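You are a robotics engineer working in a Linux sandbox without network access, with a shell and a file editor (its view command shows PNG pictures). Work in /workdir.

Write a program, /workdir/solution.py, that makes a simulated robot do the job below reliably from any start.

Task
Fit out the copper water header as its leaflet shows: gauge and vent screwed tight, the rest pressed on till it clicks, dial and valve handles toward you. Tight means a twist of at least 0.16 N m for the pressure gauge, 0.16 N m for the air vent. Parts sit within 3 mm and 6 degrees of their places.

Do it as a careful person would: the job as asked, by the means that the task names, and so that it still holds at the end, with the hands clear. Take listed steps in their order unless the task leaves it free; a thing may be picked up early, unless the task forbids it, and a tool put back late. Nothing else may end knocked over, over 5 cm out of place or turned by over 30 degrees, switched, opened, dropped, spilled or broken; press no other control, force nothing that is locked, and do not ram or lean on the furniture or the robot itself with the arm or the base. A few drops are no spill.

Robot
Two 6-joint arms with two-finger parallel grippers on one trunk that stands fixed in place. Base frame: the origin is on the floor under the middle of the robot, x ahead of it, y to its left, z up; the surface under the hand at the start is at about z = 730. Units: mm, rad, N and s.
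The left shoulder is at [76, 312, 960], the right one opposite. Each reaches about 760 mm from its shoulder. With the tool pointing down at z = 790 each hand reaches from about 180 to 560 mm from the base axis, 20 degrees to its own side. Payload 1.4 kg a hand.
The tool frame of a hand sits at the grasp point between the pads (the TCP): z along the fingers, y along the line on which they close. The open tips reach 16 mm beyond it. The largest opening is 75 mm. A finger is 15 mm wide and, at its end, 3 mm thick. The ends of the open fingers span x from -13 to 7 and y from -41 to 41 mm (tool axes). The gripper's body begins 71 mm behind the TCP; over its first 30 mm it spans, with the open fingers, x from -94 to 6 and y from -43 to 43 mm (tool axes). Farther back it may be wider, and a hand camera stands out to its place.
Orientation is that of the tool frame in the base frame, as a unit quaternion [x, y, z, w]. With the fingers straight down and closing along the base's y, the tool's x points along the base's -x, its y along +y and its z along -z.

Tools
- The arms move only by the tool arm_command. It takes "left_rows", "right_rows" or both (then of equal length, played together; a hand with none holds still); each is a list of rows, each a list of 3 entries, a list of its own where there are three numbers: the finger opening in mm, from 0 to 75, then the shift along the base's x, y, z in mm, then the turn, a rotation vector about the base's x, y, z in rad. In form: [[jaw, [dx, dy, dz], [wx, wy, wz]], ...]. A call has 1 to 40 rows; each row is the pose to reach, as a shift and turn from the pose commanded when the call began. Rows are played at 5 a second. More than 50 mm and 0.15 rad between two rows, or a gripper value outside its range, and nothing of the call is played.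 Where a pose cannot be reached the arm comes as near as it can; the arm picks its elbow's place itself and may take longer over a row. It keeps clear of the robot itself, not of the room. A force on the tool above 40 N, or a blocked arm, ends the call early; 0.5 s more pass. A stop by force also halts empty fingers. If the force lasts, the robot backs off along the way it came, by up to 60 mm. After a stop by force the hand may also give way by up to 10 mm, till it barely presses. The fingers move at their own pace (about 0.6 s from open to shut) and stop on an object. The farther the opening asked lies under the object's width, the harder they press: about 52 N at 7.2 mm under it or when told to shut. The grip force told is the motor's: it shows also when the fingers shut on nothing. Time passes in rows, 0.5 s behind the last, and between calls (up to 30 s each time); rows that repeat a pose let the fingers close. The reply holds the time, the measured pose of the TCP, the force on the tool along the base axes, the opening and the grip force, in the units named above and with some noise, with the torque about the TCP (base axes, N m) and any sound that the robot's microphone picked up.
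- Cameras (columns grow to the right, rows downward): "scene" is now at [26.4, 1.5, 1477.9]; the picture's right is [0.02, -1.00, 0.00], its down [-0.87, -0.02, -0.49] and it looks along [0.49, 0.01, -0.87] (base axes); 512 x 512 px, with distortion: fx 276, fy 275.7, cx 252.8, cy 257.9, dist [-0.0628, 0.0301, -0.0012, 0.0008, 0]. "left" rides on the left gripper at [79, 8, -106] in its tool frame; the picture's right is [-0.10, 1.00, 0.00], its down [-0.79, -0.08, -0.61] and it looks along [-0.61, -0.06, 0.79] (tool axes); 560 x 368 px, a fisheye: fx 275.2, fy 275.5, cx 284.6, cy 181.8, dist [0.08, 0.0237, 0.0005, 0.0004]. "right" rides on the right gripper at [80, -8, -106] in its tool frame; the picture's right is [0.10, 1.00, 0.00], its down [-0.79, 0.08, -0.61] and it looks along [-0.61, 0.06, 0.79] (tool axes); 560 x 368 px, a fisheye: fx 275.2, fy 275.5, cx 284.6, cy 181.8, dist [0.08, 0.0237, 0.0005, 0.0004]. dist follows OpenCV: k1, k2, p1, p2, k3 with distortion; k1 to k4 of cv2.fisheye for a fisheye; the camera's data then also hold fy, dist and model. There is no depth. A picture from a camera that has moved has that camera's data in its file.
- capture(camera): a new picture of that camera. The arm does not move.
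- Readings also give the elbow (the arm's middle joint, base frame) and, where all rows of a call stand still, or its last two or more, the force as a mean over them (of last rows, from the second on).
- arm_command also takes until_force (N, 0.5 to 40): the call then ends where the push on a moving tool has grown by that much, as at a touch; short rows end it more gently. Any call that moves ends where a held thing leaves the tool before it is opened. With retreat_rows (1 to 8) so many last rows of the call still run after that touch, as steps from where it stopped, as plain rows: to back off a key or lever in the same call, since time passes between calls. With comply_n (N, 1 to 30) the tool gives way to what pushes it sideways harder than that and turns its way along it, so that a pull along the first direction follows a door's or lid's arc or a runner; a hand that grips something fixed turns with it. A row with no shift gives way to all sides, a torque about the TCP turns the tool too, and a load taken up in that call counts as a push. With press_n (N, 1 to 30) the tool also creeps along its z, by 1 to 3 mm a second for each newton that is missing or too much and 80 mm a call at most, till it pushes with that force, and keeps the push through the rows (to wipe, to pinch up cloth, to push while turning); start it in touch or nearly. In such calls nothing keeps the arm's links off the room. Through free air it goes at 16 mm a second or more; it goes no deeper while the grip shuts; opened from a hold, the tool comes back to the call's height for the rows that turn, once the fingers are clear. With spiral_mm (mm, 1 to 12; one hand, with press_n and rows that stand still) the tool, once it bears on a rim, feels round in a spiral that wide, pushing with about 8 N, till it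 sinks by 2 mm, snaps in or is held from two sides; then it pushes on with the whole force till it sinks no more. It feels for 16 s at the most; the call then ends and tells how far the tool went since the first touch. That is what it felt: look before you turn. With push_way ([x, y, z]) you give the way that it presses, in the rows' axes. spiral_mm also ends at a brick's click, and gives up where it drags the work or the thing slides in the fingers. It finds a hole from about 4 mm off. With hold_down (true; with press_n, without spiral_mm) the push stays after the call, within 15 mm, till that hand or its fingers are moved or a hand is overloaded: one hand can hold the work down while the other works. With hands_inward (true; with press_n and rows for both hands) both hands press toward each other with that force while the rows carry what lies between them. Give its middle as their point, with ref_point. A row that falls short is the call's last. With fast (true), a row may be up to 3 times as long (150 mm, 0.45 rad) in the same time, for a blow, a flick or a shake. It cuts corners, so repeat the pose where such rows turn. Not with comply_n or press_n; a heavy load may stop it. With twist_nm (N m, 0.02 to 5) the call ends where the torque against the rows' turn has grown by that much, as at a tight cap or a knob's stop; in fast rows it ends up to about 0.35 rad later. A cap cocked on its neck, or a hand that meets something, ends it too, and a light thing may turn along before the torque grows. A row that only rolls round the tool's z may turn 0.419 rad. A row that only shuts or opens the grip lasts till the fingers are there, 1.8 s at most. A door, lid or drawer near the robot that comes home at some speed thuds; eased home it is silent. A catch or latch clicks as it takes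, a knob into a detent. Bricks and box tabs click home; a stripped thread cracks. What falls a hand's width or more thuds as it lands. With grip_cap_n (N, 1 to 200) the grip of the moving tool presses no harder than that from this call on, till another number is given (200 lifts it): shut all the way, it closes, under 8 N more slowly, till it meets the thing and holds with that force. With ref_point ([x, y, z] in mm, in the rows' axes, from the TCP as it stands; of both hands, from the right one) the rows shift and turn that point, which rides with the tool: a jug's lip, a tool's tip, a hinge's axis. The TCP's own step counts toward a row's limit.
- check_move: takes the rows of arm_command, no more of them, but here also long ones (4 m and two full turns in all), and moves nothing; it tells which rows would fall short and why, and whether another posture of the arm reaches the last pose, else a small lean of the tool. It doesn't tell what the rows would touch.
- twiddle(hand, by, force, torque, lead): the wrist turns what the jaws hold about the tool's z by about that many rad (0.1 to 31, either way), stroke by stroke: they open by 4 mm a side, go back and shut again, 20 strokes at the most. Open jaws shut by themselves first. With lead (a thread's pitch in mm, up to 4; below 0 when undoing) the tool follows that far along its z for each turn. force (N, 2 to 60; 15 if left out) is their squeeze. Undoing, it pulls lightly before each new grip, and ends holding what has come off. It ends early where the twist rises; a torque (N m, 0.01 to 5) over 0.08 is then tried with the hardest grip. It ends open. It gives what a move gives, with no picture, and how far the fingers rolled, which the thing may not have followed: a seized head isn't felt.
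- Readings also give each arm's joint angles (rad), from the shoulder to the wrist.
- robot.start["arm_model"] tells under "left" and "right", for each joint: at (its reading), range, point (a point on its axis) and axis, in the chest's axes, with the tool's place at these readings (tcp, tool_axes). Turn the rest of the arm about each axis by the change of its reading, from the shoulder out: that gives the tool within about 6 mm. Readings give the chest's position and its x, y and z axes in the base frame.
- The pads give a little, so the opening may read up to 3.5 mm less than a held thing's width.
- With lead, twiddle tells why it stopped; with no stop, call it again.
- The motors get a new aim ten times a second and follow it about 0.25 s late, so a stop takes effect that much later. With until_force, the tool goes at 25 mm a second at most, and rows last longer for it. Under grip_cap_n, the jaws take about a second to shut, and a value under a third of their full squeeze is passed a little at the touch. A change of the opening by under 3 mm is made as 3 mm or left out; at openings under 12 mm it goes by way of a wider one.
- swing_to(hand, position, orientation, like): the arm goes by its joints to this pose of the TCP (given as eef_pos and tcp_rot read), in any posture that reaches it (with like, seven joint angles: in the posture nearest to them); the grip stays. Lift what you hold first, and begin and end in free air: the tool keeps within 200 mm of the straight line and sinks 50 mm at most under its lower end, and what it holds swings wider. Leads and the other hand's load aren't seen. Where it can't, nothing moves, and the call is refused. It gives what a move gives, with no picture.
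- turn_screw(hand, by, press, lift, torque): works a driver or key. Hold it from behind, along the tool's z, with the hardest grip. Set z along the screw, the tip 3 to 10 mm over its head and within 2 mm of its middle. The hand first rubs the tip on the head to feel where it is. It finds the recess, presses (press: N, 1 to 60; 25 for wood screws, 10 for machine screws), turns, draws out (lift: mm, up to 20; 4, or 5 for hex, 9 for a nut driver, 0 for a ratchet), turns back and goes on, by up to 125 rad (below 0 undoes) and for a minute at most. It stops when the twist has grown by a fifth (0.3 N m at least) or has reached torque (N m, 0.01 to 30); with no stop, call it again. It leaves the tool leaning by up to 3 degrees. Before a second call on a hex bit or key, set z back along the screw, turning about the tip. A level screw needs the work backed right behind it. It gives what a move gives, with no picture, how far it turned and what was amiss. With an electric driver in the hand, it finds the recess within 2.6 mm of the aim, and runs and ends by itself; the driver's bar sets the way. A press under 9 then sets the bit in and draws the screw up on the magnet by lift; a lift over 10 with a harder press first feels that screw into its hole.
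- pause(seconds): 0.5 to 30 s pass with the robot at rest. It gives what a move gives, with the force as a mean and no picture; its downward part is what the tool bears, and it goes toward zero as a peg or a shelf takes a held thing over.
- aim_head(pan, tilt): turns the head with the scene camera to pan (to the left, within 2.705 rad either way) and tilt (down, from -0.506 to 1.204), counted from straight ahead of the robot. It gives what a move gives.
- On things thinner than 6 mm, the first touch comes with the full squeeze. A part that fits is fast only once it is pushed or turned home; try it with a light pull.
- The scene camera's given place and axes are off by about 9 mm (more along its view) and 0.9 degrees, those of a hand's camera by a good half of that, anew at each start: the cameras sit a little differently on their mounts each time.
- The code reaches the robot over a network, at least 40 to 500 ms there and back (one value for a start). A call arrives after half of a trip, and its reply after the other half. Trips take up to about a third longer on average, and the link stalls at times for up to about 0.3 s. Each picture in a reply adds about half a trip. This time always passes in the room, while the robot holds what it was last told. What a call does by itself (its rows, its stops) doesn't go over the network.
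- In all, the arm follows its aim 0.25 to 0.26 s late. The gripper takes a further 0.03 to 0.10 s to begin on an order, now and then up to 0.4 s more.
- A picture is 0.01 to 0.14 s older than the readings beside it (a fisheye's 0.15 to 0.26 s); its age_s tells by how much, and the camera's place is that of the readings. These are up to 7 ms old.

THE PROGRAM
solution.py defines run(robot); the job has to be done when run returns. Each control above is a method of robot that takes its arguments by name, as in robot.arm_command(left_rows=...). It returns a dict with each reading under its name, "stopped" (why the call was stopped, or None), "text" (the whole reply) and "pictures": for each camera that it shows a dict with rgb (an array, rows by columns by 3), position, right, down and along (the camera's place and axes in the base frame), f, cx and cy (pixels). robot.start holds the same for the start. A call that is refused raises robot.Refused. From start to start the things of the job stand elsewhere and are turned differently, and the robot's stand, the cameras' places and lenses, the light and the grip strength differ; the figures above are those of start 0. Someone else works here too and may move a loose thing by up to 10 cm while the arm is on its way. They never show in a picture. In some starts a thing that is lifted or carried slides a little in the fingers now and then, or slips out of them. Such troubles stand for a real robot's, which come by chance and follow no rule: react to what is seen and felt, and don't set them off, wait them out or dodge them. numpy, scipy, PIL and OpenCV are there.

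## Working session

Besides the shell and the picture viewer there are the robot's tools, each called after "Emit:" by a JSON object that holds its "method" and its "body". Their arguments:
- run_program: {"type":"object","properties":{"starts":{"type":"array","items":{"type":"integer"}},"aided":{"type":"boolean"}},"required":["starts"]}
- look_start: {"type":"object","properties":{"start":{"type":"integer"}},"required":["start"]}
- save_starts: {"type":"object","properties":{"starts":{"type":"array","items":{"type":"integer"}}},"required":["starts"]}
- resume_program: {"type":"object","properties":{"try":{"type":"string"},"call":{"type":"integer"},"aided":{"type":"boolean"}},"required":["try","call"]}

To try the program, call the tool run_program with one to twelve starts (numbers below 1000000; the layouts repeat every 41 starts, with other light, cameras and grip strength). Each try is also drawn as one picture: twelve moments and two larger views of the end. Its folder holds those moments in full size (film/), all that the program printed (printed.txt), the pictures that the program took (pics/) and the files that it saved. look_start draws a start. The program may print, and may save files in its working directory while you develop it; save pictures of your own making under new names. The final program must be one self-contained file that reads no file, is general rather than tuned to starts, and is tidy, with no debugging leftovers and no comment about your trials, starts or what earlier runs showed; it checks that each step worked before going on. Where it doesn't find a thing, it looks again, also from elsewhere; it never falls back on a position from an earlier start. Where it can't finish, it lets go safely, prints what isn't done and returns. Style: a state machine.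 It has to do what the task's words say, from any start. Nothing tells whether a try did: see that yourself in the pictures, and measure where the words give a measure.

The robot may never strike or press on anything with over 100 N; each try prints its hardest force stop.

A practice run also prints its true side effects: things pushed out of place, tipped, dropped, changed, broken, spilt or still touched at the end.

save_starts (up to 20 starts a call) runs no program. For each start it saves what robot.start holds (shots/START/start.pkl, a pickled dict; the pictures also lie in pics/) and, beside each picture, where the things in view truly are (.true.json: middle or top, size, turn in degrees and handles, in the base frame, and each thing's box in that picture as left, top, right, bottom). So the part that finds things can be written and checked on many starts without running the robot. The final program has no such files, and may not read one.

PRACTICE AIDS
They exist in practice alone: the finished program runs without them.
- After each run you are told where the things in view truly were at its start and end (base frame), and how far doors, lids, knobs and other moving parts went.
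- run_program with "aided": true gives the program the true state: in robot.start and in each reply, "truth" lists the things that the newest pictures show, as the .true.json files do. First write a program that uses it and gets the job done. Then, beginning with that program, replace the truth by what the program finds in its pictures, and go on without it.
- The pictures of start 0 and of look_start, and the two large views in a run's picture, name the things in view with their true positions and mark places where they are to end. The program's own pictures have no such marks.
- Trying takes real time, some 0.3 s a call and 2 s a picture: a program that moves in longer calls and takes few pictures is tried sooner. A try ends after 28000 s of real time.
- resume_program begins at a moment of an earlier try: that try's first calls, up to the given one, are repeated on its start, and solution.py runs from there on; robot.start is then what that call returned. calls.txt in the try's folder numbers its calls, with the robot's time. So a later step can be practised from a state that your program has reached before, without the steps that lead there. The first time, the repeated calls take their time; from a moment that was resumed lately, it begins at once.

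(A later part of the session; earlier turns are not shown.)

```bash
cd /workdir && cat src/k_job.py
```

```text
# --------------------------------------------------------------------------
# The job: a state machine.  Each state's method does one step, checks it and names the next state.
# --------------------------------------------------------------------------

State = Enum("State", "ORIENT SURVEY CHOOSE SEEK PICK CARRY PUT_DOWN SET_ON PRESS PUSH_HOME SCREW UNSCREW CHECK "
                      "INSPECT RECOVER LAY_DOWN FINISH DONE")

MOST_EFFORTS, MOST_SEARCHES, MOST_GOES, MOST_TROUBLES = 24, 3, 5, 60
THREAD, THREAD_LEAD = 8 * np.pi, 1.5 / (2 * np.pi)  # rad from a thread's start to its end, and mm for each
TIGHT = 0.4  # N m over the free thread's torque: well above the 0.16 asked for, as the reading holds some friction.
# The aims at a socket and at a stub, in mm away from the camera and across; the wrist yields outward under a load.
SOCKET_PECKS = [[0, 0], [1.5, 0], [-1.5, 0], [0, 1.5], [0, -1.5], [3, 0], [-3, 0]]
STUB_PECKS = [[-1, 0], [-2.8, 0], [-1, 2], [-1, -2], [1, 0], [-4.5, 0], [3, 0]]


class Wrench:
    """The hand that turns a threaded part from above, stroke by stroke: in (sense -1) or out (sense 1)."""

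    def __init__(self, world, part, sense):
        self.jaw, height = (70, 57) if part.kind.name == "gauge" else (46, 52)
        self.part, self.sense, self.centre = part, sense, apply(world.place(part), height * EZ)
        ranges = {s: stroke_range(hand.arm, world.room(part), self.centre, self.jaw) for s, hand in world.hands.items()}
        side = min(ranges, key=ranges.get)
        cost, self.lean, *ends = ranges[side]
        if not np.isfinite(cost):
            raise Trouble("no arm can turn the %s" % part.name)
        self.hand, (self.first, self.last) = world.take(side), ends[::-sense]
        self.at = self.start()

    @property
    def scope(self):
        """The angle that is left of this stroke."""
        return self.sense * (self.last - self.at)

    def start(self):
        """The azimuth at which a stroke begins; the gauge can only be taken by its faces or across its rim."""
        wait = (self.sense * (heading(self.part.pose[:3, 0]) - self.first) + DEG) % (np.pi / 2) - DEG
        return self.first + self.sense * wait * (not self.part.kind.round)

    def tools(self, azimuths, dip=0.0):
        rise = np.clip(THREAD - self.part.turned, 0, THREAD) * THREAD_LEAD
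        return turning_tool(self.centre + (rise - dip) * EZ, azimuths, self.lean)

    def sweep(self, to, dip=0.0, torque=None):
        azimuths = np.linspace(self.at, to, 2 + int(abs(to - self.at) / 0.12))[1:]
        return self.hand.stroke(self.tools(azimuths, dip), torque)

    def grip(self):
        self.hand.grip(0)
        if self.hand.width < 15:
            raise Trouble("the fingers didn't get the %s" % self.part.name)

    def turn(self, angle, dip=0.0, torque=None):
        """Turns the part by an angle, aiming dip below it; tells whether it did before the torque had grown so much."""
        part, before = self.part, self.hand.tool
        whole = self.sweep(self.at + self.sense * angle, dip, torque)
        angle = self.sense * angle if whole else rotvec_of(self.hand.tool @ inv(before))[2]
        self.at, part.turned = self.at + angle, part.turned - angle
        part.pose = nudge(angle * THREAD_LEAD * EZ, angle * EZ, self.centre) @ part.pose
        return whole

    def go_back(self):
        """Opens the fingers and brings them to the start of the next stroke."""
        self.hand.relax()
        self.hand.grip(self.jaw)
        self.sweep(self.start())
        self.at = self.start()
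        self.hand.settle(self.tools(self.at), 1.3)
        self.part.spread = spread_of(0.3, [0.3 * DEG, 0.3 * DEG, 4 * DEG])


class Job:
    def __init__(self, robot):
        self.world = Workplace(robot)
        self.part = self.route = self.goal = self.plan = None
        self.width, self.plain = 0.0, False
        self.troubles = self.fumbles = self.inspections = 0

    @property
    def hand(self):
        return self.world.hand

    def open_parts(self):
        """The parts that are still to be fitted and haven't been given up."""
        def hopeful(p):
            return p.efforts < MOST_EFFORTS and (p.pose is not None or p.searches < MOST_SEARCHES)

        return [p for p in self.world.parts
                if not p.fitted and hopeful(p) and (p.base is None or hopeful(p.base) or p.base.seated and p.base.fast)]

    # ---- seeing what there is

    def orient(self):
        """Parks the arms and finds the header with the head's camera."""
        world = self.world
        world.take(None)
        ahead = world.robot.start["head pan, tilt"][0]
        for tilt, pan in zip(*grid([0.95, 0.75], ahead + np.array([0, 0.6, -0.6, 1.2, -1.2]))):
            view = world.head_view(pan, float(tilt))
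            header = world.spot_header(view)
            if header and abs(heading(header.centre) - pan) > 0.2:
                view = world.head_view(heading(header.centre))
                header = world.spot_header(view)
            if header:
                world.anchor(header, view)
                return State.SURVEY
        print("The header was not found.")
        return State.FINISH

    def survey(self):
        """Looks the bench over and finds the parts, those that are easiest to tell first."""
        world = self.world
        views = world.sweep()
        world.fit_leaflet(views, (20, 12, 7, 4, 2))
        for part in 2 * sorted(world.parts, key=lambda p: ["valve", "pipe", "vent", "gauge", "cap"].index(p.kind.name)):
            if part.pose is None:
                world.find(part, views)
        return State.CHOOSE

    def seek(self):
        """Looks for a lost part: from two sides where it may be and where it was last, then all over the bench."""
        world, part, views = self.world, self.part, []
        part.searches += 1
        for point in [p for p in (part.suspect, part.last) if p is not None]:
            upright = world.at_home(part, point - part.shape.centre[2] * EZ)
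            for distance in (280.0, 210.0):
                views += world.look_at(point if upright else np.append(point[:2], BENCH_Z + 15),
                                       [view.eye for view in views], distance=distance)
            if world.find(part, views, point):
                break
        else:
            views += world.sweep([view.eye for view in views] + [world.header.centre + 300 * EZ] * (part.searches > 1))
            for lost in world.parts:
                if lost.pose is None:
                    world.find(lost, views)
        if part.pose is not None:
            part.searches, part.efforts = 0, part.efforts + 1
        return State.CHOOSE

    # ---- planning

    def picks(self, part, room, play=PLAY, skew=0.0):
        """For each arm, the cost and the tool's pose of each grasp of a part where it lies."""
        kind, costs, tools = part.kind, {}, {}
        lift = 45 if kind.name == "pipe" else 30
        for side, hand in self.world.hands.items():
            cost, tool = (a[0] for a in kind_costs(hand.arm, room, kind, part.pose[None], slice(None), lift, play, skew))
            for shunned_side, T in part.shunned:
                apart = np.linalg.norm(tool[:, :3, 3] - T[:3, 3], axis=1) + 40 * np.linalg.norm(rotvec_of(inv(T) @ tool), axis=1)
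                cost = cost + (shunned_side == side) * 5 * np.exp(-(apart / 14) ** 2)
            costs[side], tools[side] = cost, tool
        return costs, tools

    def plan_for(self, part, errand=False, limit=np.inf):
        """Tells whether there is a way to bring a part on, and if so makes it the plan."""
        world = self.world
        room, arms = world.room(part), {side: hand.arm for side, hand in world.hands.items()}
        place = part.pose if part.seated else world.place(part)
        route = Route(arms, room, part.kind, place, world.spots(room)[:0 if part.seated else None], errand)
        best = limit
        for play, skew in [(PLAY, 0)] + SHIFTS[:1 if part.seated else None]:
            costs, tools = self.picks(part, world.room() if skew else room, play, skew)
            cost, side, k = route.first(costs)
            if cost < best:
                best, self.part, self.route = cost, part, route
                self.width, self.plain = part.kind.widths[k], part.kind.plain[k] and not skew
                self.plan = side, tools[side][k], jaw_for(self.width, play), skew
            if best < min(limit, 12):
                break
        return best < limit

    def endangered(self, other, part):
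        """Whether another part would be hard to get at once this one stands on the header."""
        world = self.world
        if np.linalg.norm((other.centre - world.place(part)[:3, 3])[:2]) > 220 or other.kind.name == "pipe":
            return False
        later = min(c.min() for c in self.picks(other, world.room(other, [Thing(part.shape, world.place(part))]))[0].values())
        return later > 3.5 and later > 1 + min(c.min() for c in self.picks(other, world.room(other))[0].values())

    def choose(self):
        """Takes up the leaflet's next step; parts that are in its way, or that it would shut in, are moved first."""
        parts = self.open_parts()
        if not parts:
            return State.INSPECT
        for self.part in parts:
            if self.part.pose is None:
                return State.SEEK
        due = sorted((p for p in parts if p.step == parts[0].step), key=lambda p: not p.seated)
        part = self.part = due[0]
        if part.goes >= MOST_GOES and not part.captive:
            part.unseat()
        if part.seated:
            if part.kind.threaded:
                spoilt = part.fast and (self.world.twist(part) > 0 or part.goes > 1)
                return State.UNSCREW if spoilt else State.SCREW
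            if (part.fast or part.goes % 2 == 0) and self.plan_for(part):
                return State.PICK
            part.efforts += 5 * part.fast
            return State.CHOOSE if part.fast else State.PUSH_HOME
        loose = [p for p in parts if not p.seated]
        for limit, part in [(limit, part) for limit in (14, np.inf) for part in due]:
            if self.plan_for(part, limit=limit):
                for other in loose:
                    if other is not part and self.endangered(other, part) and self.plan_for(other, True):
                        break
                return State.PICK
        ends = np.array([due[0].centre, self.world.place(due[0])[:3, 3]])
        near = {p: np.linalg.norm((ends - p.centre)[:, :2], axis=1).min() for p in loose if p is not due[0]}
        for other in sorted(near, key=near.get):
            if near[other] < 130 and other.kind.name != "pipe" and self.plan_for(other, True):
                return State.PICK
        due[0].efforts += 4
        due[0].lose()
        return State.CHOOSE

    # ---- taking and leaving

    def follow(self, goal):
        """Looks at the part again, and gives the pose that the tool should take now instead of goal."""
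        part, before = self.part, self.part.pose
        self.world.look(self.hand, part)
        if part.pose is None or (np.abs(part.miss(before, part.pose)) > np.repeat([12, 20 * DEG], 3)).any():
            raise Trouble("the %s isn't where it was" % part.name)
        return part.motion(before, part.pose) @ goal

    def come_round(self, goal, jaw):
        """Brings the open fingers round the part, guided by their camera; gives the tool's pose there."""
        world, hand, part = self.world, self.hand, self.part
        way = hand.way_out(world.room(), goal, jaw)
        hand.travel(world.room(), pose(way) @ goal, jaw)
        part.spread = part.spread + (not part.seated) * spread_of([2, 2, 0.7], 2 * DEG)
        for share, tolerance in ((0.35, 3), (0, 1.2)):
            goal = self.follow(goal)
            if not np.isfinite(tool_costs(hand.arm, world.room(part), goal[None], jaw, 10, 2.5)[0]):
                raise Trouble("the fingers have no room round the %s" % part.name)
            hand.settle(pose(share * way) @ goal, tolerance)
        return goal

    def let_go(self, jaw=None):
        """Opens the fingers, draws them off the part and looks at how it stands."""
        world, hand, part = self.world, self.hand, self.part
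        hand.grip(jaw or jaw_for(hand.width + 1))
        hand.part, part.spread = None, spread_of([1.5, 1.5, 1], 3 * DEG)
        hand.glide(pose(hand.way_out(world.room(), hand.tool, hand.jaw)) @ hand.tool)
        world.look(hand, part)
        if part.pose is None:
            raise Trouble("the %s isn't where it was left" % part.name)
        world.seat(part)

    def pick(self):
        """Takes hold of the part as planned, and lifts it unless it stands on its place."""
        side, goal, jaw, skew = self.plan
        hand = self.world.take(side)
        part, self.fumbles = self.part, 0
        part.efforts += 1
        part.shunned.append((side, goal))
        goal = self.come_round(goal, jaw)
        hand.grip(0)
        if not -4.5 < hand.width - self.width < 2.5:
            raise Trouble("the fingers didn't get the %s" % part.name)
        hand.part, hand.clicked = part, False
        hand.grasp = hand.taken = inv(part.pose) @ skewed(goal, -skew, part.pose) @ pose(apply(inv(goal), hand.tool[:3, 3]) * [1, 0, 1])
        if part.seated:
            return State.PRESS
        hand.glide(raised(hand.tool, 45 if part.kind.name == "pipe" else 30), 8)
        self.world.look(hand)
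        part.shunned.pop()
        return State.CARRY

    def carry(self):
        """Carries the part over its place, or over a rest on the bench from which it can be taken anew."""
        world, hand, part = self.world, self.hand, self.part
        trusted = self.plain and (hand.sure > 0.4 or part.efforts > 6)
        self.route.room = world.room()
        self.goal, final = self.route.goal(hand.side, hand.grasp, jaw_for(self.width), trusted)
        if self.goal is None:
            return State.LAY_DOWN
        hand.travel(world.room(), raised(self.goal, part.kind.entry + 22 if final else 28) @ hand.grasp)
        self.watch_load()
        return State.SET_ON if final else State.PUT_DOWN

    def watch_load(self):
        """Looks at the held part, which has to sit in the fingers much as it was thought to."""
        grasp = self.hand.grasp
        self.world.look(self.hand)
        if np.linalg.norm(rotvec_of(inv(grasp) @ self.hand.grasp)) > 8 * DEG:
            raise Trouble("the %s sits otherwise in the fingers" % self.part.name)

    def steer(self, goal, tolerance):
        """Moves the held part to a pose, as far as the readings tell."""
        hand = self.hand
        hand.settle(self.part.motion(hand.held, goal) @ hand.tool, tolerance, 8)

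    def put_down(self):
        """Sets the part down on the bench."""
        hand, part = self.hand, self.part
        self.route.tried.append(apply(self.goal, part.kind.middle))
        self.steer(raised(self.goal, 5), 2.5)
        hand.sink(0.5 - part.miss(hand.held, self.goal)[2], 8)
        hand.sink(14, 2.4, TOUCH / 2)
        part.lay(raised(hand.held, part.miss(hand.held, self.goal)[2]), spread_of(2, 3 * DEG))
        if hand.force[2] > TOUCH:
            hand.relax()
        self.let_go()
        return State.CHOOSE

    # ---- fitting

    def bring(self, goal, tolerance):
        """Steers the held part to a pose till a picture shows it there."""
        for _ in range(5):
            self.steer(goal, tolerance)
            self.watch_load()
            miss = self.part.miss(self.part.pose, goal)
            if np.linalg.norm(miss[:2]) < tolerance and abs(miss[2]) < 2 and np.linalg.norm(miss[3:]) < 1.5 * DEG:
                return
        if np.linalg.norm(miss[:3]) > 3 or np.linalg.norm(miss[3:]) > 3 * DEG:
            raise Trouble("the %s couldn't be steered to its place" % self.part.name)

    def height(self):
        """How far the held part is above its place, by the readings."""
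        return self.hand.held[2, 3] + FLEX * self.hand.force[2] - self.world.place(self.part)[2, 3]

    def slide_on(self):
        """Lowers a part that is to be pressed on; tells whether it got past the rim before it met resistance."""
        entry = self.part.kind.entry
        binds = 1 if self.part.kind.name == "cap" else 8
        self.hand.sink(entry + 20, 3.8, TOUCH)
        return self.height() < (entry + binds) / 2

    def start_thread(self):
        """Lowers a threaded part till it bears, and rubs it round; tells whether a picture shows it in its socket."""
        hand, part = self.hand, self.part
        hand.sink(16, 2.7, TOUCH / 2)
        hand.dither(2.0)
        self.world.look(hand, strained=True)
        miss = part.miss(part.pose, self.goal)
        inside = -miss[2] < part.kind.entry - 2.2 and np.linalg.norm(miss[:2]) < 3 and np.linalg.norm(miss[3:]) < 5 * DEG
        return inside and (hand.sure > 0.3 or part.efforts > 6)

    def set_on(self):
        """Lowers the part onto its stub or into its socket; where it meets the rim, it tries a little to the side."""
        world, hand, part = self.world, self.hand, self.part
        threaded, above = part.kind.threaded, raised(self.goal, part.kind.entry + 4)
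        away = spin(EZ, heading(self.goal[:3, 3] - apply(hand.tool, CAMERA)))
        for peck in SOCKET_PECKS if threaded else STUB_PECKS:
            self.bring(pose(apply(away, [*peck, 0])) @ above, 0.75 if threaded else 1.2)
            if self.start_thread() if threaded else self.slide_on():
                break
            hand.relax()
            hand.glide(raised(hand.tool, max(part.kind.entry + 6 - self.height(), 5)), 4)
            self.watch_load()
        else:
            raise Trouble("the %s didn't go in" % part.name)
        part.seated = True
        if not threaded:
            return State.PRESS
        hand.relax()
        part.pose = raised(self.goal, THREAD * THREAD_LEAD)
        self.let_go()
        return State.CHOOSE

    def straighten(self):
        """Sets the held part upright, with its handle to the front: clicked on, it still has some play."""
        world, hand, part = self.world, self.hand, self.part
        pivot = world.place(part.base or part)[:3, 3]
        for _ in range(5):
            world.look(hand, strained=True)
            sway, twist = world.sway(part, True), world.twist(part)
            if np.linalg.norm(sway) < 1 and abs(twist) < 1.5 * DEG:
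                break
            swing = np.clip(np.cross(EZ, sway) / world.lever(part), -1.5 * DEG, 1.5 * DEG)
            hand.push(np.array([0, 0, 0, *swing[:2], np.clip(twist, -0.3, 0.3)]), pivot)

    def press(self):
        """Presses the held part on till it clicks."""
        world, hand, part = self.world, self.hand, self.part
        place = world.place(part)
        if not part.fast:
            part.goes += 1
            part.fast = hand.press(place[:3, 3], self.height() + 12)
        if part.fast and part.kind.name != "cap":
            self.straighten()
        part.pose = raised(place, 0 if part.fast else max(self.height(), 1)) @ spin(EZ, -world.twist(part))
        self.let_go()
        return State.CHECK

    def push_home(self):
        """Presses a part home from above with the shut fingertips, where a grip on it wouldn't hold."""
        world, part = self.world, self.part
        part.efforts, part.goes = part.efforts + 1, part.goes + 1
        tools = pushing_tools(apply(part.pose, 2 * part.kind.middle))
        costs = {side: tool_costs(hand.arm, world.room(part), tools, 0) + 3 * np.abs(tools[:, 2, 0] + 0.3)
                 for side, hand in world.hands.items()}
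        side = min(costs, key=lambda s: costs[s].min())
        if not np.isfinite(costs[side].min()):
            raise Trouble("no arm can push on the %s" % part.name)
        hand, goal = world.take(side), tools[costs[side].argmin()]
        hand.travel(world.room(), raised(goal, 28), 0)
        for rise in (10, 5):
            goal = self.follow(goal)
            hand.settle(raised(goal, rise), 1)
        hand.clicked = False
        hand.sink(15, 3, TOUCH)
        part.fast = hand.press(part.pose[:3, 3], part.pose[2, 3] - world.place(part)[2, 3] + 16)
        if part.fast:
            part.pose = raised(part.pose, world.place(part)[2, 3] - part.pose[2, 3])
        hand.glide(raised(goal, 25), 6)
        part.spread = spread_of([1.5, 1.5, 1], 2 * DEG)
        world.look(hand)
        return State.CHECK

    def check(self):
        """Judges the part that was just fitted; a valve's handle is seen best from the front."""
        world, part = self.world, self.part
        if part.fast and part.kind.name == "valve":
            part.spread = spread_of(0.7, [DEG, DEG, 5 * DEG])
            world.look_at(part.centre, distance=190.0, frontal=True)
        lax = part.kind.threaded or part.efforts > 10
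        self.judge(part, *((5 * DEG, 2.6) if lax else (3 * DEG, 2.0)), close=True)
        return State.CHOOSE

    def judge(self, part, most_twist, most_sway, close=False):
        """Counts a part as fitted if it is fast on its place and faces the right way; a pipe has to stand straight."""
        twist = self.world.twist(part)
        sway = np.linalg.norm(self.world.sway(part, close)) if part.base else 0
        part.fitted = part.seated and part.fast and abs(twist) < most_twist and sway < most_sway
        if part.fitted:
            part.pose = self.world.place(part) @ spin(EZ, -twist)
        elif part.fast and not part.kind.threaded:
            part.efforts += 3

    def screw(self):
        """Turns a threaded part down till it is tight, bearing on it during the first stroke."""
        part = self.part
        part.efforts += 1
        wrench, free, most = Wrench(self.world, part, -1), [], max(THREAD, part.turned) + 2 * np.pi
        self.come_round(wrench.tools(wrench.at), wrench.jaw)
        while not self.tighten(wrench, free):
            if part.turned > most:
                raise Trouble("the %s doesn't get tight" % part.name)
            wrench.go_back()
            self.follow(wrench.tools(wrench.at))
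        self.hand.relax()
        part.fast, part.goes = True, part.goes + 1
        part.pose = self.world.place(part) @ spin(EZ, -self.world.twist(part))
        self.let_go(wrench.jaw)
        return State.CHECK

    def tighten(self, wrench, free):
        """One stroke, in small steps near the thread's end; free gathers the free thread's torques."""
        hand, part = self.hand, self.part
        dip, loaded, careful = 0 if part.captive else 4.5, 0.0, False
        wrench.grip()
        if dip:
            wrench.turn(0, dip)
        while wrench.scope > DEG:
            easy = THREAD - 50 * DEG - part.turned
            careful = careful or easy < 3 * DEG
            step = min(wrench.scope, 2.5 * DEG if careful else easy)
            whole = wrench.turn(step, dip, None if careful else 0.5)
            if whole and not careful:
                free.append(hand.moment[2])
            torque = hand.moment[2] - (np.median(free) if free else 0.1)
            loaded = (loaded + step) * (careful and torque > TIGHT / 2)
            if careful and (torque > TIGHT or loaded > 20 * DEG):
                return True
            careful = careful or not whole
        return False

    def unscrew(self):
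        """Undoes a part whose thread ends with the dial the wrong way, so that it can be set in anew."""
        part = self.part
        part.efforts += 1
        wrench = Wrench(self.world, part, 1)
        self.come_round(wrench.tools(wrench.at), wrench.jaw)
        while True:
            wrench.grip()
            wrench.turn(min(wrench.scope, part.turned + 30 * DEG))
            if part.turned < -25 * DEG:
                break
            wrench.go_back()
            self.follow(wrench.tools(wrench.at))
        self.hand.relax()
        part.unseat()
        self.let_go(wrench.jaw)
        return State.CHOOSE

    # ---- the end, and what goes wrong

    def inspect(self):
        """Looks the header over; a part that is missing or faces the wrong way is taken up again."""
        world, views = self.world, []
        self.inspections += 1
        for y in (110, -110):
            views += world.look_at(apply(world.header.pose, [0, y, 90]), distance=260.0, frontal=True)
        views = [view for view in views if view.sure > 0.4]
        for part in world.parts:
            if part.fitted and views:
                part.pose, part.spread = world.place(part), world.play(part)
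                refine(views, world.scene(), [part], (4, 3, 2))
                share, area = np.array([view.agreement(world.scene(), part) for view in views]).T
                self.judge(part, 5.2 * DEG, 2.3)
                if area.sum() > 400 and share @ area < 0.3 * area.sum():
                    part.lose()
        return State.CHOOSE if self.open_parts() and self.inspections < 3 else State.FINISH

    def recover(self):
        """After a trouble: takes the strain off; a loose part in the hand is carried on, anything else let go."""
        world, hand = self.world, self.hand
        hand.relax()
        if hand.part and not hand.part.seated:
            self.fumbles += 1
            self.plain = self.plain and self.fumbles < 2
            if self.fumbles > 3:
                return State.LAY_DOWN
            if world.room().clearance(hand.arm, hand.q, hand.width, hand.load) < 12:
                hand.glide(raised(hand.tool, 20), 6)
            world.look(hand)
            return State.CARRY
        if hand.part or hand.jaw == 0 and hand.width > 6:
            hand.part = None
            hand.grip(jaw_for(hand.width))
        if world.room().clearance(hand.arm, hand.q, hand.width) < 12:
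            hand.glide(pose(hand.way_out(world.room(), hand.tool, hand.width)) @ hand.tool, 8)
        return State.CHOOSE if self.part else State.SURVEY if world.header else State.ORIENT

    def lay_down(self):
        """Lowers a part that can't be brought anywhere till it touches something, and lets it go there."""
        hand, part = self.hand, self.part
        part.efforts += 2
        try:
            hand.sink(hand.headroom(self.world.room()), 4, TOUCH)
            hand.relax()
        finally:
            part.pose, hand.part = hand.held, None
        self.let_go()
        return State.CHOOSE

    def finish(self):
        """Lets go, parks the arms and tells what isn't done."""
        world = self.world
        try:
            if self.hand.part and not self.hand.part.seated:
                self.lay_down()
            self.recover()
            world.take(None)
        except (Trouble, world.robot.Refused) as trouble:
            print("The arms are not parked: %s." % trouble)
        left = [part.name for part in world.parts if not part.fitted]
        print("Not done: %s." % ", ".join(left) if left else "The header is fitted out.")
        return State.DONE

    def step(self, state):
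        try:
            return getattr(self, state.name.lower())()
        except (Trouble, self.world.robot.Refused) as trouble:
            print("%s: %s." % (state.name, trouble))
            self.troubles += 1
            return State.RECOVER if self.troubles < MOST_TROUBLES else State.FINISH


def run(robot):
    job, state = Job(robot), State.ORIENT
    while state is not State.DONE:
        state = job.step(state)
```

```bash
cd /workdir && cat src/j_workplace.py
```

```text
# --------------------------------------------------------------------------
# The workplace: what is known of it, and the looks that keep this up to date.
# --------------------------------------------------------------------------

VALVES = {"orange": (ORANGE, -75), "white": (WHITE, -25), "blue": (BLUE, 75), "red": (RED, 125)}
RACK_HOLES = pose([[x, 285, 6] for x in (-95, -45, 5, 55)])
ON_RIM = pose([0, 0, 5.3]) @ spin(EY, 69 * DEG) @ spin(EZ, np.pi / 2)  # The gauge can stand on its rim and foot.
FIRM = spread_of(0.01, 1e-4)
Fit = namedtuple("Fit", "merit quality thing")


class Part(Thing):
    """A part of the kit: the materials that give it away, its step on the leaflet and its place on the header.

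    It has no pose while it isn't known where it is.  It is seated once it stands on its place, fast once it has
    clicked or is tight, and fitted once it also faces the right way."""

    def __init__(self, name, shape, keys, step, y, z, base=None):
        super().__init__(shape, None)
        self.name, self.kind, self.keys, self.step, self.base = name, kind_of(name.split()[-1]), keys, step, base
        self.place = pose([0, y, z]) @ spin(EZ, np.pi)
        self.last = self.suspect = None  # Where it was seen last, and where a picture shows something like it.
        self.seated = self.fast = self.fitted = False
        self.efforts = self.searches = self.goes = 0  # Goes are those at making it fast, since it was seated.
        self.turned, self.collar, self.shunned = 0.0, 0.0, []

    @property
    def captive(self):
        return self.fast or self.turned > 0

    def lay(self, T, spread):
        """Takes this pose; if it is near one of the part's rests, the part is taken to lie just so on the bench."""
        if self.kind.name == "pipe" and T[2, 2] < -0.5:
            T = T @ self.kind.reversal
        middle = apply(T, self.kind.middle)
        for rest in self.kind.rests:
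            up = rest[2, :3]
            if self.kind.round:
                up = np.append(unit(T[2, :2]) * np.hypot(*up[:2]), up[2])
            rise = BENCH_Z + apply(rest, self.kind.middle)[2] - middle[2]
            if angle_between(up, T[2, :3]) < 5 * DEG and abs(rise) < 2.5:
                T = nudge(rise * EZ, np.cross(T[:3, :3] @ up, EZ), middle) @ T
                spread = np.linalg.inv(np.linalg.inv(spread) + np.diag(np.array([0, 0, 2, 60, 60, 0]) ** 2))
        self.pose, self.spread = T, spread

    def lose(self):
        self.last = self.last if self.pose is None else self.centre
        self.pose, self.seated, self.fitted, self.collar = None, False, False, 0.0

    def unseat(self):
        self.seated, self.fast, self.turned, self.goes = False, False, 0.0, 0

    def motion(self, start, end):
        """The motion from one of its poses to another; a round part's spin about its axis is left out."""
        if not self.kind.round:
            return end @ inv(start)
        middle = apply(start, self.kind.middle)
        swing = unit(np.cross(start[:3, 2], end[:3, 2])) * angle_between(start[:3, 2], end[:3, 2])
        return nudge(apply(end, self.kind.middle) - middle, swing, middle)

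    def miss(self, T, goal):
        """The [shift of its lower end, turn] that brings the part from T to a goal."""
        return difference(self.motion(T, goal) @ T, T, T[:3, 3])


def kit():
    """The parts in the order of the leaflet's steps."""
    valves = [Part(c + " valve", valve_shape(key), [key], 3, y, 60) for c, (key, y) in VALVES.items()]
    pipes = [Part(c + " pipe", pipe_shape(key), [key], 4, y, 102, valve)
             for (c, (key, y)), valve in zip(VALVES.items(), valves)]
    return [Part("pressure gauge", gauge_shape(), [BLACK, DIAL], 1, 190, 55),
            Part("air vent", vent_shape(), [BRASS], 1, -190, 55),
            Part("outer stop cap", cap_shape(), [BRASS], 2, -125, 60),
            Part("inner stop cap", cap_shape(), [BRASS], 2, 25, 60)] + valves + pipes


class Workplace:
    """The header is the anchor: once found it stays put, and the arms' errors take up the rest."""

    def __init__(self, robot):
        self.robot = robot
        self.hands = {side: Hand(robot, side) for side in SIGN}
        self.parts, self.fixed = kit(), [Thing(PLATE, np.eye(4))]
        self.header = self.leaflet = None
        self.hand = self.hands["left"]  # The one that moved last.

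    def place(self, part):
        return self.header.pose @ part.place

    def twist(self, part):
        """How far a part has yet to turn about the upright to face as it should."""
        return 0.0 if part.kind.round else wrap(heading(self.place(part)[:3, 0]) - heading(part.pose[:3, 0]))

    def sway(self, part, close=False):
        """The level shift that brings a part's middle over its place.

        One close picture tells little of how far off a pipe is, but it leans as its valve does."""
        if close and part.base:
            return -part.base.pose[:3, 2] * [1, 1, 0] * self.lever(part)
        return (self.place(part)[:3, 3] - apply(part.pose, part.kind.middle)) * [1, 1, 0]

    def lever(self, part):
        """How far a fitted part's middle is above the point about which it can lean."""
        return part.kind.middle[2] + part.place[2, 3] - (part.base or part).place[2, 3]

    def play(self, part):
        """The spread of a fitted part's pose: one that is pressed on can lean about its stub, a pipe also in its valve."""
        lean, lever = (1e-4 if part.kind.threaded else 1.5 * DEG), np.eye(6)
        lever[:3, 3:] = np.cross(self.lever(part) * EZ, np.eye(3))
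        return lever @ spread_of(0.4, [lean, lean, 2.5 * DEG]) @ lever.T + spread_of(0.01, (0.7 if part.base else 0.1) * DEG)

    def seat(self, part):
        """Notes whether a part stands on its place.

        A thread ends whole turns from where it began, so a dial has to face the right way from the start."""
        x, y, z = part.pose[:3, 3] - self.place(part)[:3, 3]
        part.seated = np.hypot(x, y) < 6 and -5 < z < part.kind.entry - 2 and part.pose[2, 2] > np.cos(8 * DEG)
        if part.kind.threaded and not part.captive and abs(self.twist(part)) > 3.5 * DEG:
            part.seated = False
        if not part.seated:
            part.unseat()

    def scene(self, without=None):
        held = [hand.part for hand in self.hands.values()]
        return self.fixed + [p for p in self.parts if p.pose is not None and p is not without and p not in held]

    def room(self, without=None, more=()):
        if self.header is None:
            return Room(self.fixed)
        return Room([*self.scene(without)[1:], Thing(OTHER_KIT, self.header.pose), *more], self.header.pose)

    def take(self, side):
        """Parks the arms, all but the one on this side, and gives the hand to work with."""
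        for hand in sorted(self.hands.values(), key=lambda h: h.q[0]):
            if hand.side != side and np.abs(hand.q - PARKED).max() > 0.1:
                self.hand = hand
                hand.travel(self.room(), PARKED)
        self.hand = self.hands.get(side, self.hand)
        return self.hand

    def spots(self, room, count=5):
        """Free places on the bench before the header that the arms reach well."""
        x, y = grid(np.arange(-165, -70, 15), np.arange(-260, 241, 20))
        points = apply(self.header.pose, np.stack([x, y, 0 * x + 15], 1))
        free = room.gaps(points, 45.0)
        strain = np.stack([np.abs(np.linalg.norm((points - shoulder(s))[:, :2], axis=1) - 400) for s in SIGN], 1)
        costs = strain.min(1) + 0.4 * strain.max(1) - 4 * free + 1.5 * np.maximum(-120 - x, 0)
        costs, spots = np.where(free > 0, costs, np.inf), []
        while len(spots) < count and np.isfinite(costs.min()):
            spots.append(points[costs.argmin()] - 15 * EZ)
            costs[np.linalg.norm(points - points[costs.argmin()], axis=1) < 75] = np.inf
        return np.reshape(spots, (-1, 3))

    # ---- the fixed things

    def head_view(self, pan, tilt=0.95):
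        self.robot.aim_head(pan=float(pan), tilt=tilt)
        picture = self.robot.capture(camera="scene")["pictures"]["scene"]
        return View(picture, stated_pose(picture), spread_of(6, 0.6 * DEG))

    def spot_header(self, view):
        """The header as a head picture shows it, or None."""
        copper = (view.shares[..., COPPER] > 128).astype(np.uint8)
        count, blobs = cv2.connectedComponents(cv2.dilate(copper, np.ones((7, 7))))
        sizes = np.bincount(blobs[copper > 0], minlength=count)
        for blob in [b for b in np.argsort(-sizes)[:3] if sizes[b] > 150]:
            points = view.on_level(np.argwhere((blobs == blob) & (copper > 0))[:, ::-1], BENCH_Z + 45)[:, :2]
            middle = points.mean(0)
            across = np.linalg.eigh(np.cov(points.T))[1][:, 0]
            T = pose([*middle, BENCH_Z]) @ spin(EZ, heading(across * np.sign(across @ middle)))
            T = search(lambda poses, k: view.match(HEADER, poses, 7, 8 / (k + 1)), T, T[:3, 3],
                       spread_of([10, 30, 0.01], [1e-4, 1e-4, 2 * DEG], T))[0]
            header = Thing(HEADER, T, spread_of([20, 20, 0.01], [1e-4, 1e-4, 3 * DEG]))
            refine([view], [header], [header, view], (3, 2, 2))
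            share, area = view.agreement([header], header)
            if share > 0.6 and area > 9000:
                return header
        return None

    def anchor(self, header, view):
        """Settles the header and its surroundings; the leaflet stands somewhere behind it."""
        header.spread = FIRM
        x, y, yaw = grid(np.arange(100, 300, 15), np.arange(-280, 260, 15), np.arange(-20, 21, 5) * DEG)
        poses = header.pose @ pose(np.stack([x, y, 0 * x], 1)) @ spin(EZ, yaw)
        self.header, self.leaflet = header, Thing(LEAFLET, poses[view.match(LEAFLET, poses, 24, 10).argmax()])
        self.fixed += [header, Thing(TIMBER, header.pose), self.leaflet]
        self.fit_leaflet([view], (8, 5, 3, 2))

    def fit_leaflet(self, views, reaches):
        self.leaflet.spread = spread_of([12, 12, 0.01], [1e-4, 1e-4, 4 * DEG])
        refine(views, self.scene(), [self.leaflet], reaches)
        self.leaflet.spread = None

    # ---- looks with a hand's camera

    def look(self, hand, target=None, strained=False):
        """Takes a picture and corrects the arm, the held part and the loose parts in sight by it.

        A strained arm bends, so nothing is learnt about it then."""
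        view, scene = hand.view(), self.scene()
        view.spread = view.spread + strained * spread_of(3, 0.8 * DEG)
        sighted = [p for p in scene if p in self.parts and view.lens.inside(view.pixels(p.centre), -30)]
        sighted.sort(key=lambda p: (p is not target, np.linalg.norm(p.centre - view.eye)))
        loose = [p for p in sighted if not p.fitted or p.kind.name in ("valve", "pipe")][:5]
        for part in [p for p in loose if p.fitted]:
            part.pose, part.spread = self.place(part), self.play(part)
        expected = [thing.pose for thing in [view] + loose]

        def score(poses, k):
            return sum(view.match(t.shape, expected[0] @ inv(poses) @ t.pose, 8, 9 / (k + 1))
                       for t in [self.header, *sighted])

        for wide in (np.trace(view.spread[3:, 3:]) > (1.2 * DEG) ** 2, True):
            for thing, T in zip([view] + loose, expected):
                thing.pose = T
            if wide:
                view.expect([])
                view.pose = search(score, view.pose, view.centre, 1.5 * view.spread + spread_of(2, DEG), 200, 7, 8)[0]
            spreads = refine([view], scene, [view] + loose, (7, 4, 3, 2, 2), expected)
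            sure, length = np.array([support(view, scene, t) for t in [self.header] + sighted[:1]]).T
            view.sure = sure @ length / (length.sum() + 1)
            if wide or view.sure > 0.55:
                break
        if view.sure < 0.3:
            for thing, T in zip([view] + loose, expected):
                thing.pose = T
        else:
            for part, spread in zip(loose, spreads[1:]):
                part.spread = spread + spread_of(0.5, 0.5 * DEG)
            if not strained:
                hand.arm.learn(hand.q, view.pose @ inv(hand.mount), spreads[0])
        if hand.part:
            self.fit_load(hand, view, scene)
        part = hand.part or target
        if part and part.kind.name in ("valve", "cap") and not part.captive:
            self.tell_ends(part, hand, view)
        if hand.part:
            view.riders.append(Thing(part.shape, inv(view.pose) @ part.pose))
        if view.sure > 0.4 or target:
            self.confirm([p for p in sighted if p is target or not p.seated], view, target)
        return view

    def fit_load(self, hand, view, scene):
        """Finds how the held part sits in the fingers; it may have slid along the pads or swung between them."""
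        part, tool, view.riders = hand.part, view.pose @ inv(hand.mount), view.riders[:1]
        lever = np.eye(6)
        lever[:3, 3:] = np.cross(apply(tool @ inv(hand.taken), part.shape.centre) - tool[:3, 3], np.eye(3))

        def fit(start, expected, slide, swing, reaches=(4, 3, 2, 2)):
            own = spread_of(0.01, [1e-4, 1e-4, 3 * DEG], expected)
            load = Thing(part.shape, start, lever @ spread_of([slide, 0.4, slide], [DEG, swing, DEG], tool) @ lever.T + own)
            refine([view], scene + [load], [load], reaches, [expected])
            return support(view, scene + [load], load)[0], load.pose

        def cover(poses, k):
            """Counts pixels, not the part's area: else a pose farther off would always fit as well."""
            far = np.linalg.norm(apply(poses, part.shape.centre) - view.eye, axis=1)
            return view.match(part.shape, poses, 3.5, 4 / (k + 1)) * (140 / far) ** 2

        sure, T = fit(tool @ inv(hand.grasp), tool @ inv(hand.taken), 0.8, 1.5 * DEG)
        surer, slid = fit(T, tool @ inv(hand.taken), 2.5, 5 * DEG, (9, 6, 4, 3, 2, 2))
        if surer > sure + 0.06:
            sure, T, hand.taken = surer, slid, inv(slid) @ tool
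        if sure < 0.6:
            view.expect(scene)
            wide = spread_of([5, 0.5, 5], [2 * DEG, 12 * DEG, 2 * DEG], tool) + spread_of(0.01, [1e-4, 1e-4, 8 * DEG], T)
            slid = search(cover, T, tool[:3, 3], wide, pull=3)[0]
            surer, slid = fit(slid, slid, 3, 6 * DEG)
            if surer > max(sure + 0.2, 0.55) and cover(np.array([T, slid]), 4).argmax():
                sure, T, hand.taken = surer, slid, inv(slid) @ tool
        part.pose, hand.grasp, hand.sure = T, inv(T) @ tool, sure

    def tell_ends(self, part, hand, view):
        """Adds up the area that speaks for the part's black collar being at its foot; if not, its pose is reversed."""
        scene, reversal = self.scene(part), part.kind.reversal
        own, other = (np.prod(view.agreement(scene + [t], t)) for t in (part, Thing(part.shape, part.pose @ reversal)))
        part.collar = min(part.collar + (own - other) * (abs(own - other) > 25), 150)
        if part.collar < -40:
            part.pose, part.collar = part.pose @ reversal, -part.collar
            part.unseat()
            if hand.part:
                hand.grasp, hand.taken = reversal @ hand.grasp, reversal @ hand.taken

    def confirm(self, parts, view, target):
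        """Parts that the picture doesn't show where they were are looked for nearby."""
        scene, gone = self.scene(), []
        for part in parts:
            share, area = view.agreement(scene, part)
            if part is target and not (part.captive or part.goes):
                gone += [part] * bool(area > 250 and share + support(view, scene, part)[0] < 1.05)
            elif area > 400 and share < 0.25 and np.linalg.norm(part.centre - view.eye) < 400:
                gone.append(part)
        for part in gone:
            part.lose()
        for part in gone:
            self.find(part, [view], part.last, 130)

    def vantage(self, hand, room, target, distance, used, frontal):
        """The cost and the posture of the best look at a point, from above or from the front; used eyes are shunned."""
        arm, ahead = hand.arm, heading(target - shoulder(hand.side))
        azimuth, tilt, roll, aim, far = grid(ahead + np.arange(-3, 4) * 0.35, np.arange(-30, 41, 10) * DEG,
                                             [-1.2, -0.6, 0, 0.6, 1.2], np.array([16, 28]) * DEG, [0.85, 1, 1.25])
        T = tool_axes(azimuth, tilt, roll)
        ray = (T[:, :3, :3] @ np.stack([-np.sin(aim), 0 * aim, np.cos(aim)], 1)[..., None])[..., 0]
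        eye = target - ray * (far * distance)[:, None]
        T[:, :3, 3] = eye - T[:, :3, :3] @ hand.mount[:3, 3]
        q, ok = arm.solve(T)
        cost = (2 + 6 * frontal) * angle_between(ray, frontal * self.header.pose[:3, 0] - EZ) ** 2
        cost += 3 * np.abs(far - 1) + 0.5 * np.abs(roll) + 0.02 / np.abs(ok)
        cost += 0.3 * np.abs(azimuth - ahead) + 0.3 * np.abs(q - hand.q).max(1)
        cost += sum(3 * np.exp(-(angle_between(eye - target, e - target) / 0.4) ** 2) for e in used)
        k = np.flatnonzero((ok > 0.05) & (T[:, 2, 3] > BENCH_Z + 100))
        k = k[np.argsort(cost[k])[:300]]
        k = k[room.clearance(arm, q[k], OPEN) > 22] if len(k) else k
        for i in k[:30]:
            if cast(self.fixed, eye[i], ray[i:i + 1])[0][0] > far[i] * distance - 30:
                return cost[i], q[i]
        return np.inf, None

    def look_at(self, target, used=(), sides=tuple(SIGN), distance=290.0, frontal=False):
        """The views, one or none, of a point by whichever hand can look at it best."""
        room = self.room()
        options = {side: self.vantage(self.hands[side], room, target, distance, used, frontal) for side in sides}
        side = min(sides, key=lambda s: options[s][0] + frontal * (s != self.hand.side))
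        if options[side][1] is None:
            return []
        hand = self.take(side)
        hand.travel(room, options[side][1], OPEN)
        return [self.look(hand)]

    def sweep(self, used=()):
        """Views of the whole bench round the header."""
        views = []
        for side, sign in SIGN.items():
            for x, y in ((0, 60), (-140, 90), (-140, 270), (90, 270), (110, 90)):
                views += self.look_at(apply(self.header.pose, [x, sign * y, 15]), used, (side,) if x == 0 else tuple(SIGN))
        return views

    # ---- finding loose parts

    def homes(self, part):
        """Poses in which a part is held upright: on its place, if it was last seen there, and in the pipes' rack."""
        place, homes = self.place(part), []
        if part.last is not None and np.linalg.norm(part.last - apply(place, part.shape.centre)) < 30:
            rise, twist = grid(np.linspace(0, part.kind.entry / 2, 3), circle(1 if part.kind.round else 12))
            homes.append(pose(np.outer(rise, EZ)) @ place @ spin(EZ, twist))
        return homes + [self.header.pose @ RACK_HOLES] * (part.kind.name == "pipe")

    def at_home(self, part, feet):
        """Whether the part would be on its place or in the rack with its foot at these points."""
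        homes = np.vstack([self.place(part)[None], *self.homes(part)])[:, :3, 3]
        return np.linalg.norm(feet[..., None, :] - homes, axis=-1).min(-1) < 6

    def clues(self, part, views, near, radius):
        """The part's homes, and a few points near which the pictures show its materials."""
        x, y = np.arange(BENCH_LOW[0] - 12, 270, 6.0), np.arange(BENCH_LOW[1] - 12, 380, 6.0)
        found = []
        for height, trust in ((15, 1.0), (45, 0.8), (70, 0.6)):
            points = apply(self.header.pose, np.stack(grid(x, y, [height]), 1))
            total, weight = np.zeros(len(points)), 1.0
            for view in views:
                local = apply(inv(view.pose), points)
                votes = [view.votes(local, key, 7) for key in part.keys]
                _, seen, far = votes[0]
                closeness = np.minimum(300 / far, 1.5) * seen
                total, weight = total + closeness * sum(np.maximum(v[0] + 0.3, 0) for v in votes), weight + closeness
            total = total / weight * (near is None or np.linalg.norm((points - near)[:, :2], axis=1) < radius)
            peaks = total == cv2.dilate(total.reshape(len(x), len(y)), np.ones((7, 7))).ravel()
            found += [(total[i] * trust, points[i]) for i in np.flatnonzero(peaks & (total > 0.05))]
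        clues = []
        for _, point in sorted(found, key=lambda f: -f[0]):
            if all(np.linalg.norm((point - c)[:2]) > 30 for c in clues):
                clues.append(point)
        return [apply(poses, part.kind.middle).mean(0) for poses in self.homes(part)] + clues[:5]

    def guesses(self, part, clue, odd):
        """Groups of poses to try near a clue: the part's usual rests, or any odd way of lying."""
        shape, kind = part.shape, part.kind
        if odd:
            groups = np.split(pose(R=Rotation.random(960, 1).as_matrix()), 8)
        else:
            rests = [*kind.rests] + [ON_RIM] * (kind.name == "gauge")
            groups = [half for rest in rests for half in np.array_split(kind.turned(rest, 20), 2) if len(half)]
        shifts = pose(np.stack(grid(*[np.arange(-2, 3) * (11 if odd else 9)] * 2, [0]), 1) + [*clue[:2], BENCH_Z])
        for i, T in enumerate(groups):
            lowest = apply(T, shape.surface(5)[0])[..., 2].min(1)
            rise = -lowest if i < 6 else np.maximum(14 - lowest, clue[2] - BENCH_Z - apply(T, shape.centre)[:, 2])
            T = pose(-apply(T, shape.centre) * [1, 1, 0] + np.outer(rise * odd, EZ)) @ T
            yield (shifts[:, None] @ T).reshape(-1, 4, 4)
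        for poses in self.homes(part):
            if not odd and np.linalg.norm(apply(poses, kind.middle) - clue, axis=1).min() < 60:
                yield poses

    def polish(self, part, views, room, T, spread):
        """The part fitted to the pictures from a first guess, and its score."""
        shape, scene = part.shape, self.scene(part)
        points = shape.surface(7)[0]

        def score(poses, k):
            p = apply(poses, points)
            gap = np.minimum(room.gaps(p, 0.0), p[..., 2] - BENCH_Z).min(1)
            gap = gap * ~self.at_home(part, poses[:, :3, 3])
            votes = sum(v.match(shape, poses, 5 if k < 3 else 3.5, 4 / (k + 1)) for v in views)
            return votes / len(views) - 25 * np.maximum(np.abs(gap - 0.5) - 2, 0)

        thing = Thing(shape, search(score, T, apply(T, shape.centre), spread, 70, 5, 2)[0], spread)
        thing.spread = refine(views, scene + [thing], [thing], (3, 2, 2))[0] + spread_of(1, 1.5 * DEG)
        return score(thing.pose[None], 6)[0], thing

    def examine(self, part, views, room, clue):
        """How well the pictures bear out the part near a clue, from 0 to 1, and the part at its best pose there."""
        scene = self.scene(part)
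        flat, loose = spread_of([4, 4, 0.4], np.array([1, 1, 8]) * DEG), spread_of(4, 12 * DEG)
        views = [v for v in views if v.votes(apply(inv(v.pose), clue[None]), 0, 7)[1][0]
                 and v.lens.inside(v.pixels(clue), 15) and lookup(v.shares, v.pixels(clue), ROBOT) < 0.5]
        views = sorted(views, key=lambda v: np.linalg.norm(v.eye - clue))[:3]

        def rated(T, spread):
            value, thing = self.polish(part, views, room, T, spread)
            edges = np.array([support(v, scene + [thing], thing) for v in views])
            faces = np.array([v.agreement(scene + [thing], thing) for v in views])
            quality = min(edges.prod(1).sum() / (edges[:, 1].sum() + 10), faces.prod(1).sum() / (faces[:, 1].sum() + 50))
            quality += 0.2 * self.at_home(part, thing.pose[:3, 3])
            return Fit(max(value, 1) * (quality + 0.3) * (1.06 if spread is flat else 1), quality, thing)

        def fits(groups, count, spread, blur=4):
            """The best pose of each of the best groups, polished."""
            scores = [sum(v.match(part.shape, poses, 2 * blur, blur) for v in views) for poses in groups]
            ranked = sorted(zip(scores, groups), key=lambda pair: -pair[0].max())[:count]
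            return [rated(poses[s.argmax()], spread) for s, poses in ranked if s.max() > 0]

        def better(fit, others):
            return max([fit] + others, key=lambda f: f.merit)

        fit = better(Fit(0.0, 0.0, None), fits(list(self.guesses(part, clue, False)), 4, flat) if views else [])
        if fit.thing and fit.quality < 0.85:
            fit = better(fit, [rated(fit.thing.pose, loose)] + fits(list(self.guesses(part, clue, True)), 5, loose))
            for _ in range(2 if fit.quality > 0.25 else 0):
                groups = np.array_split(fit.thing.pose @ part.kind.lookalikes, 2 if part.kind.round else 6)
                fit = better(fit, fits(groups, 4, loose, 2))
        return fit.quality, fit.thing

    def find(self, part, views, near=None, radius=170.0):
        """Looks for a lost part in some pictures, anywhere or near a point, and tells whether it is there.

        Where it only may be is noted for a closer look; the longer it is sought, the less is asked of a find."""
        room, best, found = self.room(), 0.0, None
        for view in views:
            view.expect(self.scene())
        for clue in self.clues(part, views, near, radius):
            quality, thing = self.examine(part, views, room, clue)
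            if quality > best:
                best, found = quality, thing
            if best > 0.75:
                break
        for view in views:
            view.expect(None)
        if best > 0.6 - 0.08 * part.searches:
            part.lay(found.pose, found.spread)
            for T in self.header.pose @ RACK_HOLES if part.base else ():
                if np.linalg.norm(part.centre - apply(T, part.kind.middle)) < 9 and part.pose[2, 2] > 0.98:
                    part.pose, part.spread = T, spread_of(1, DEG)
            self.seat(part)
        part.suspect = found.centre if part.pose is None and best > 0.3 else None
        return part.pose is not None
```

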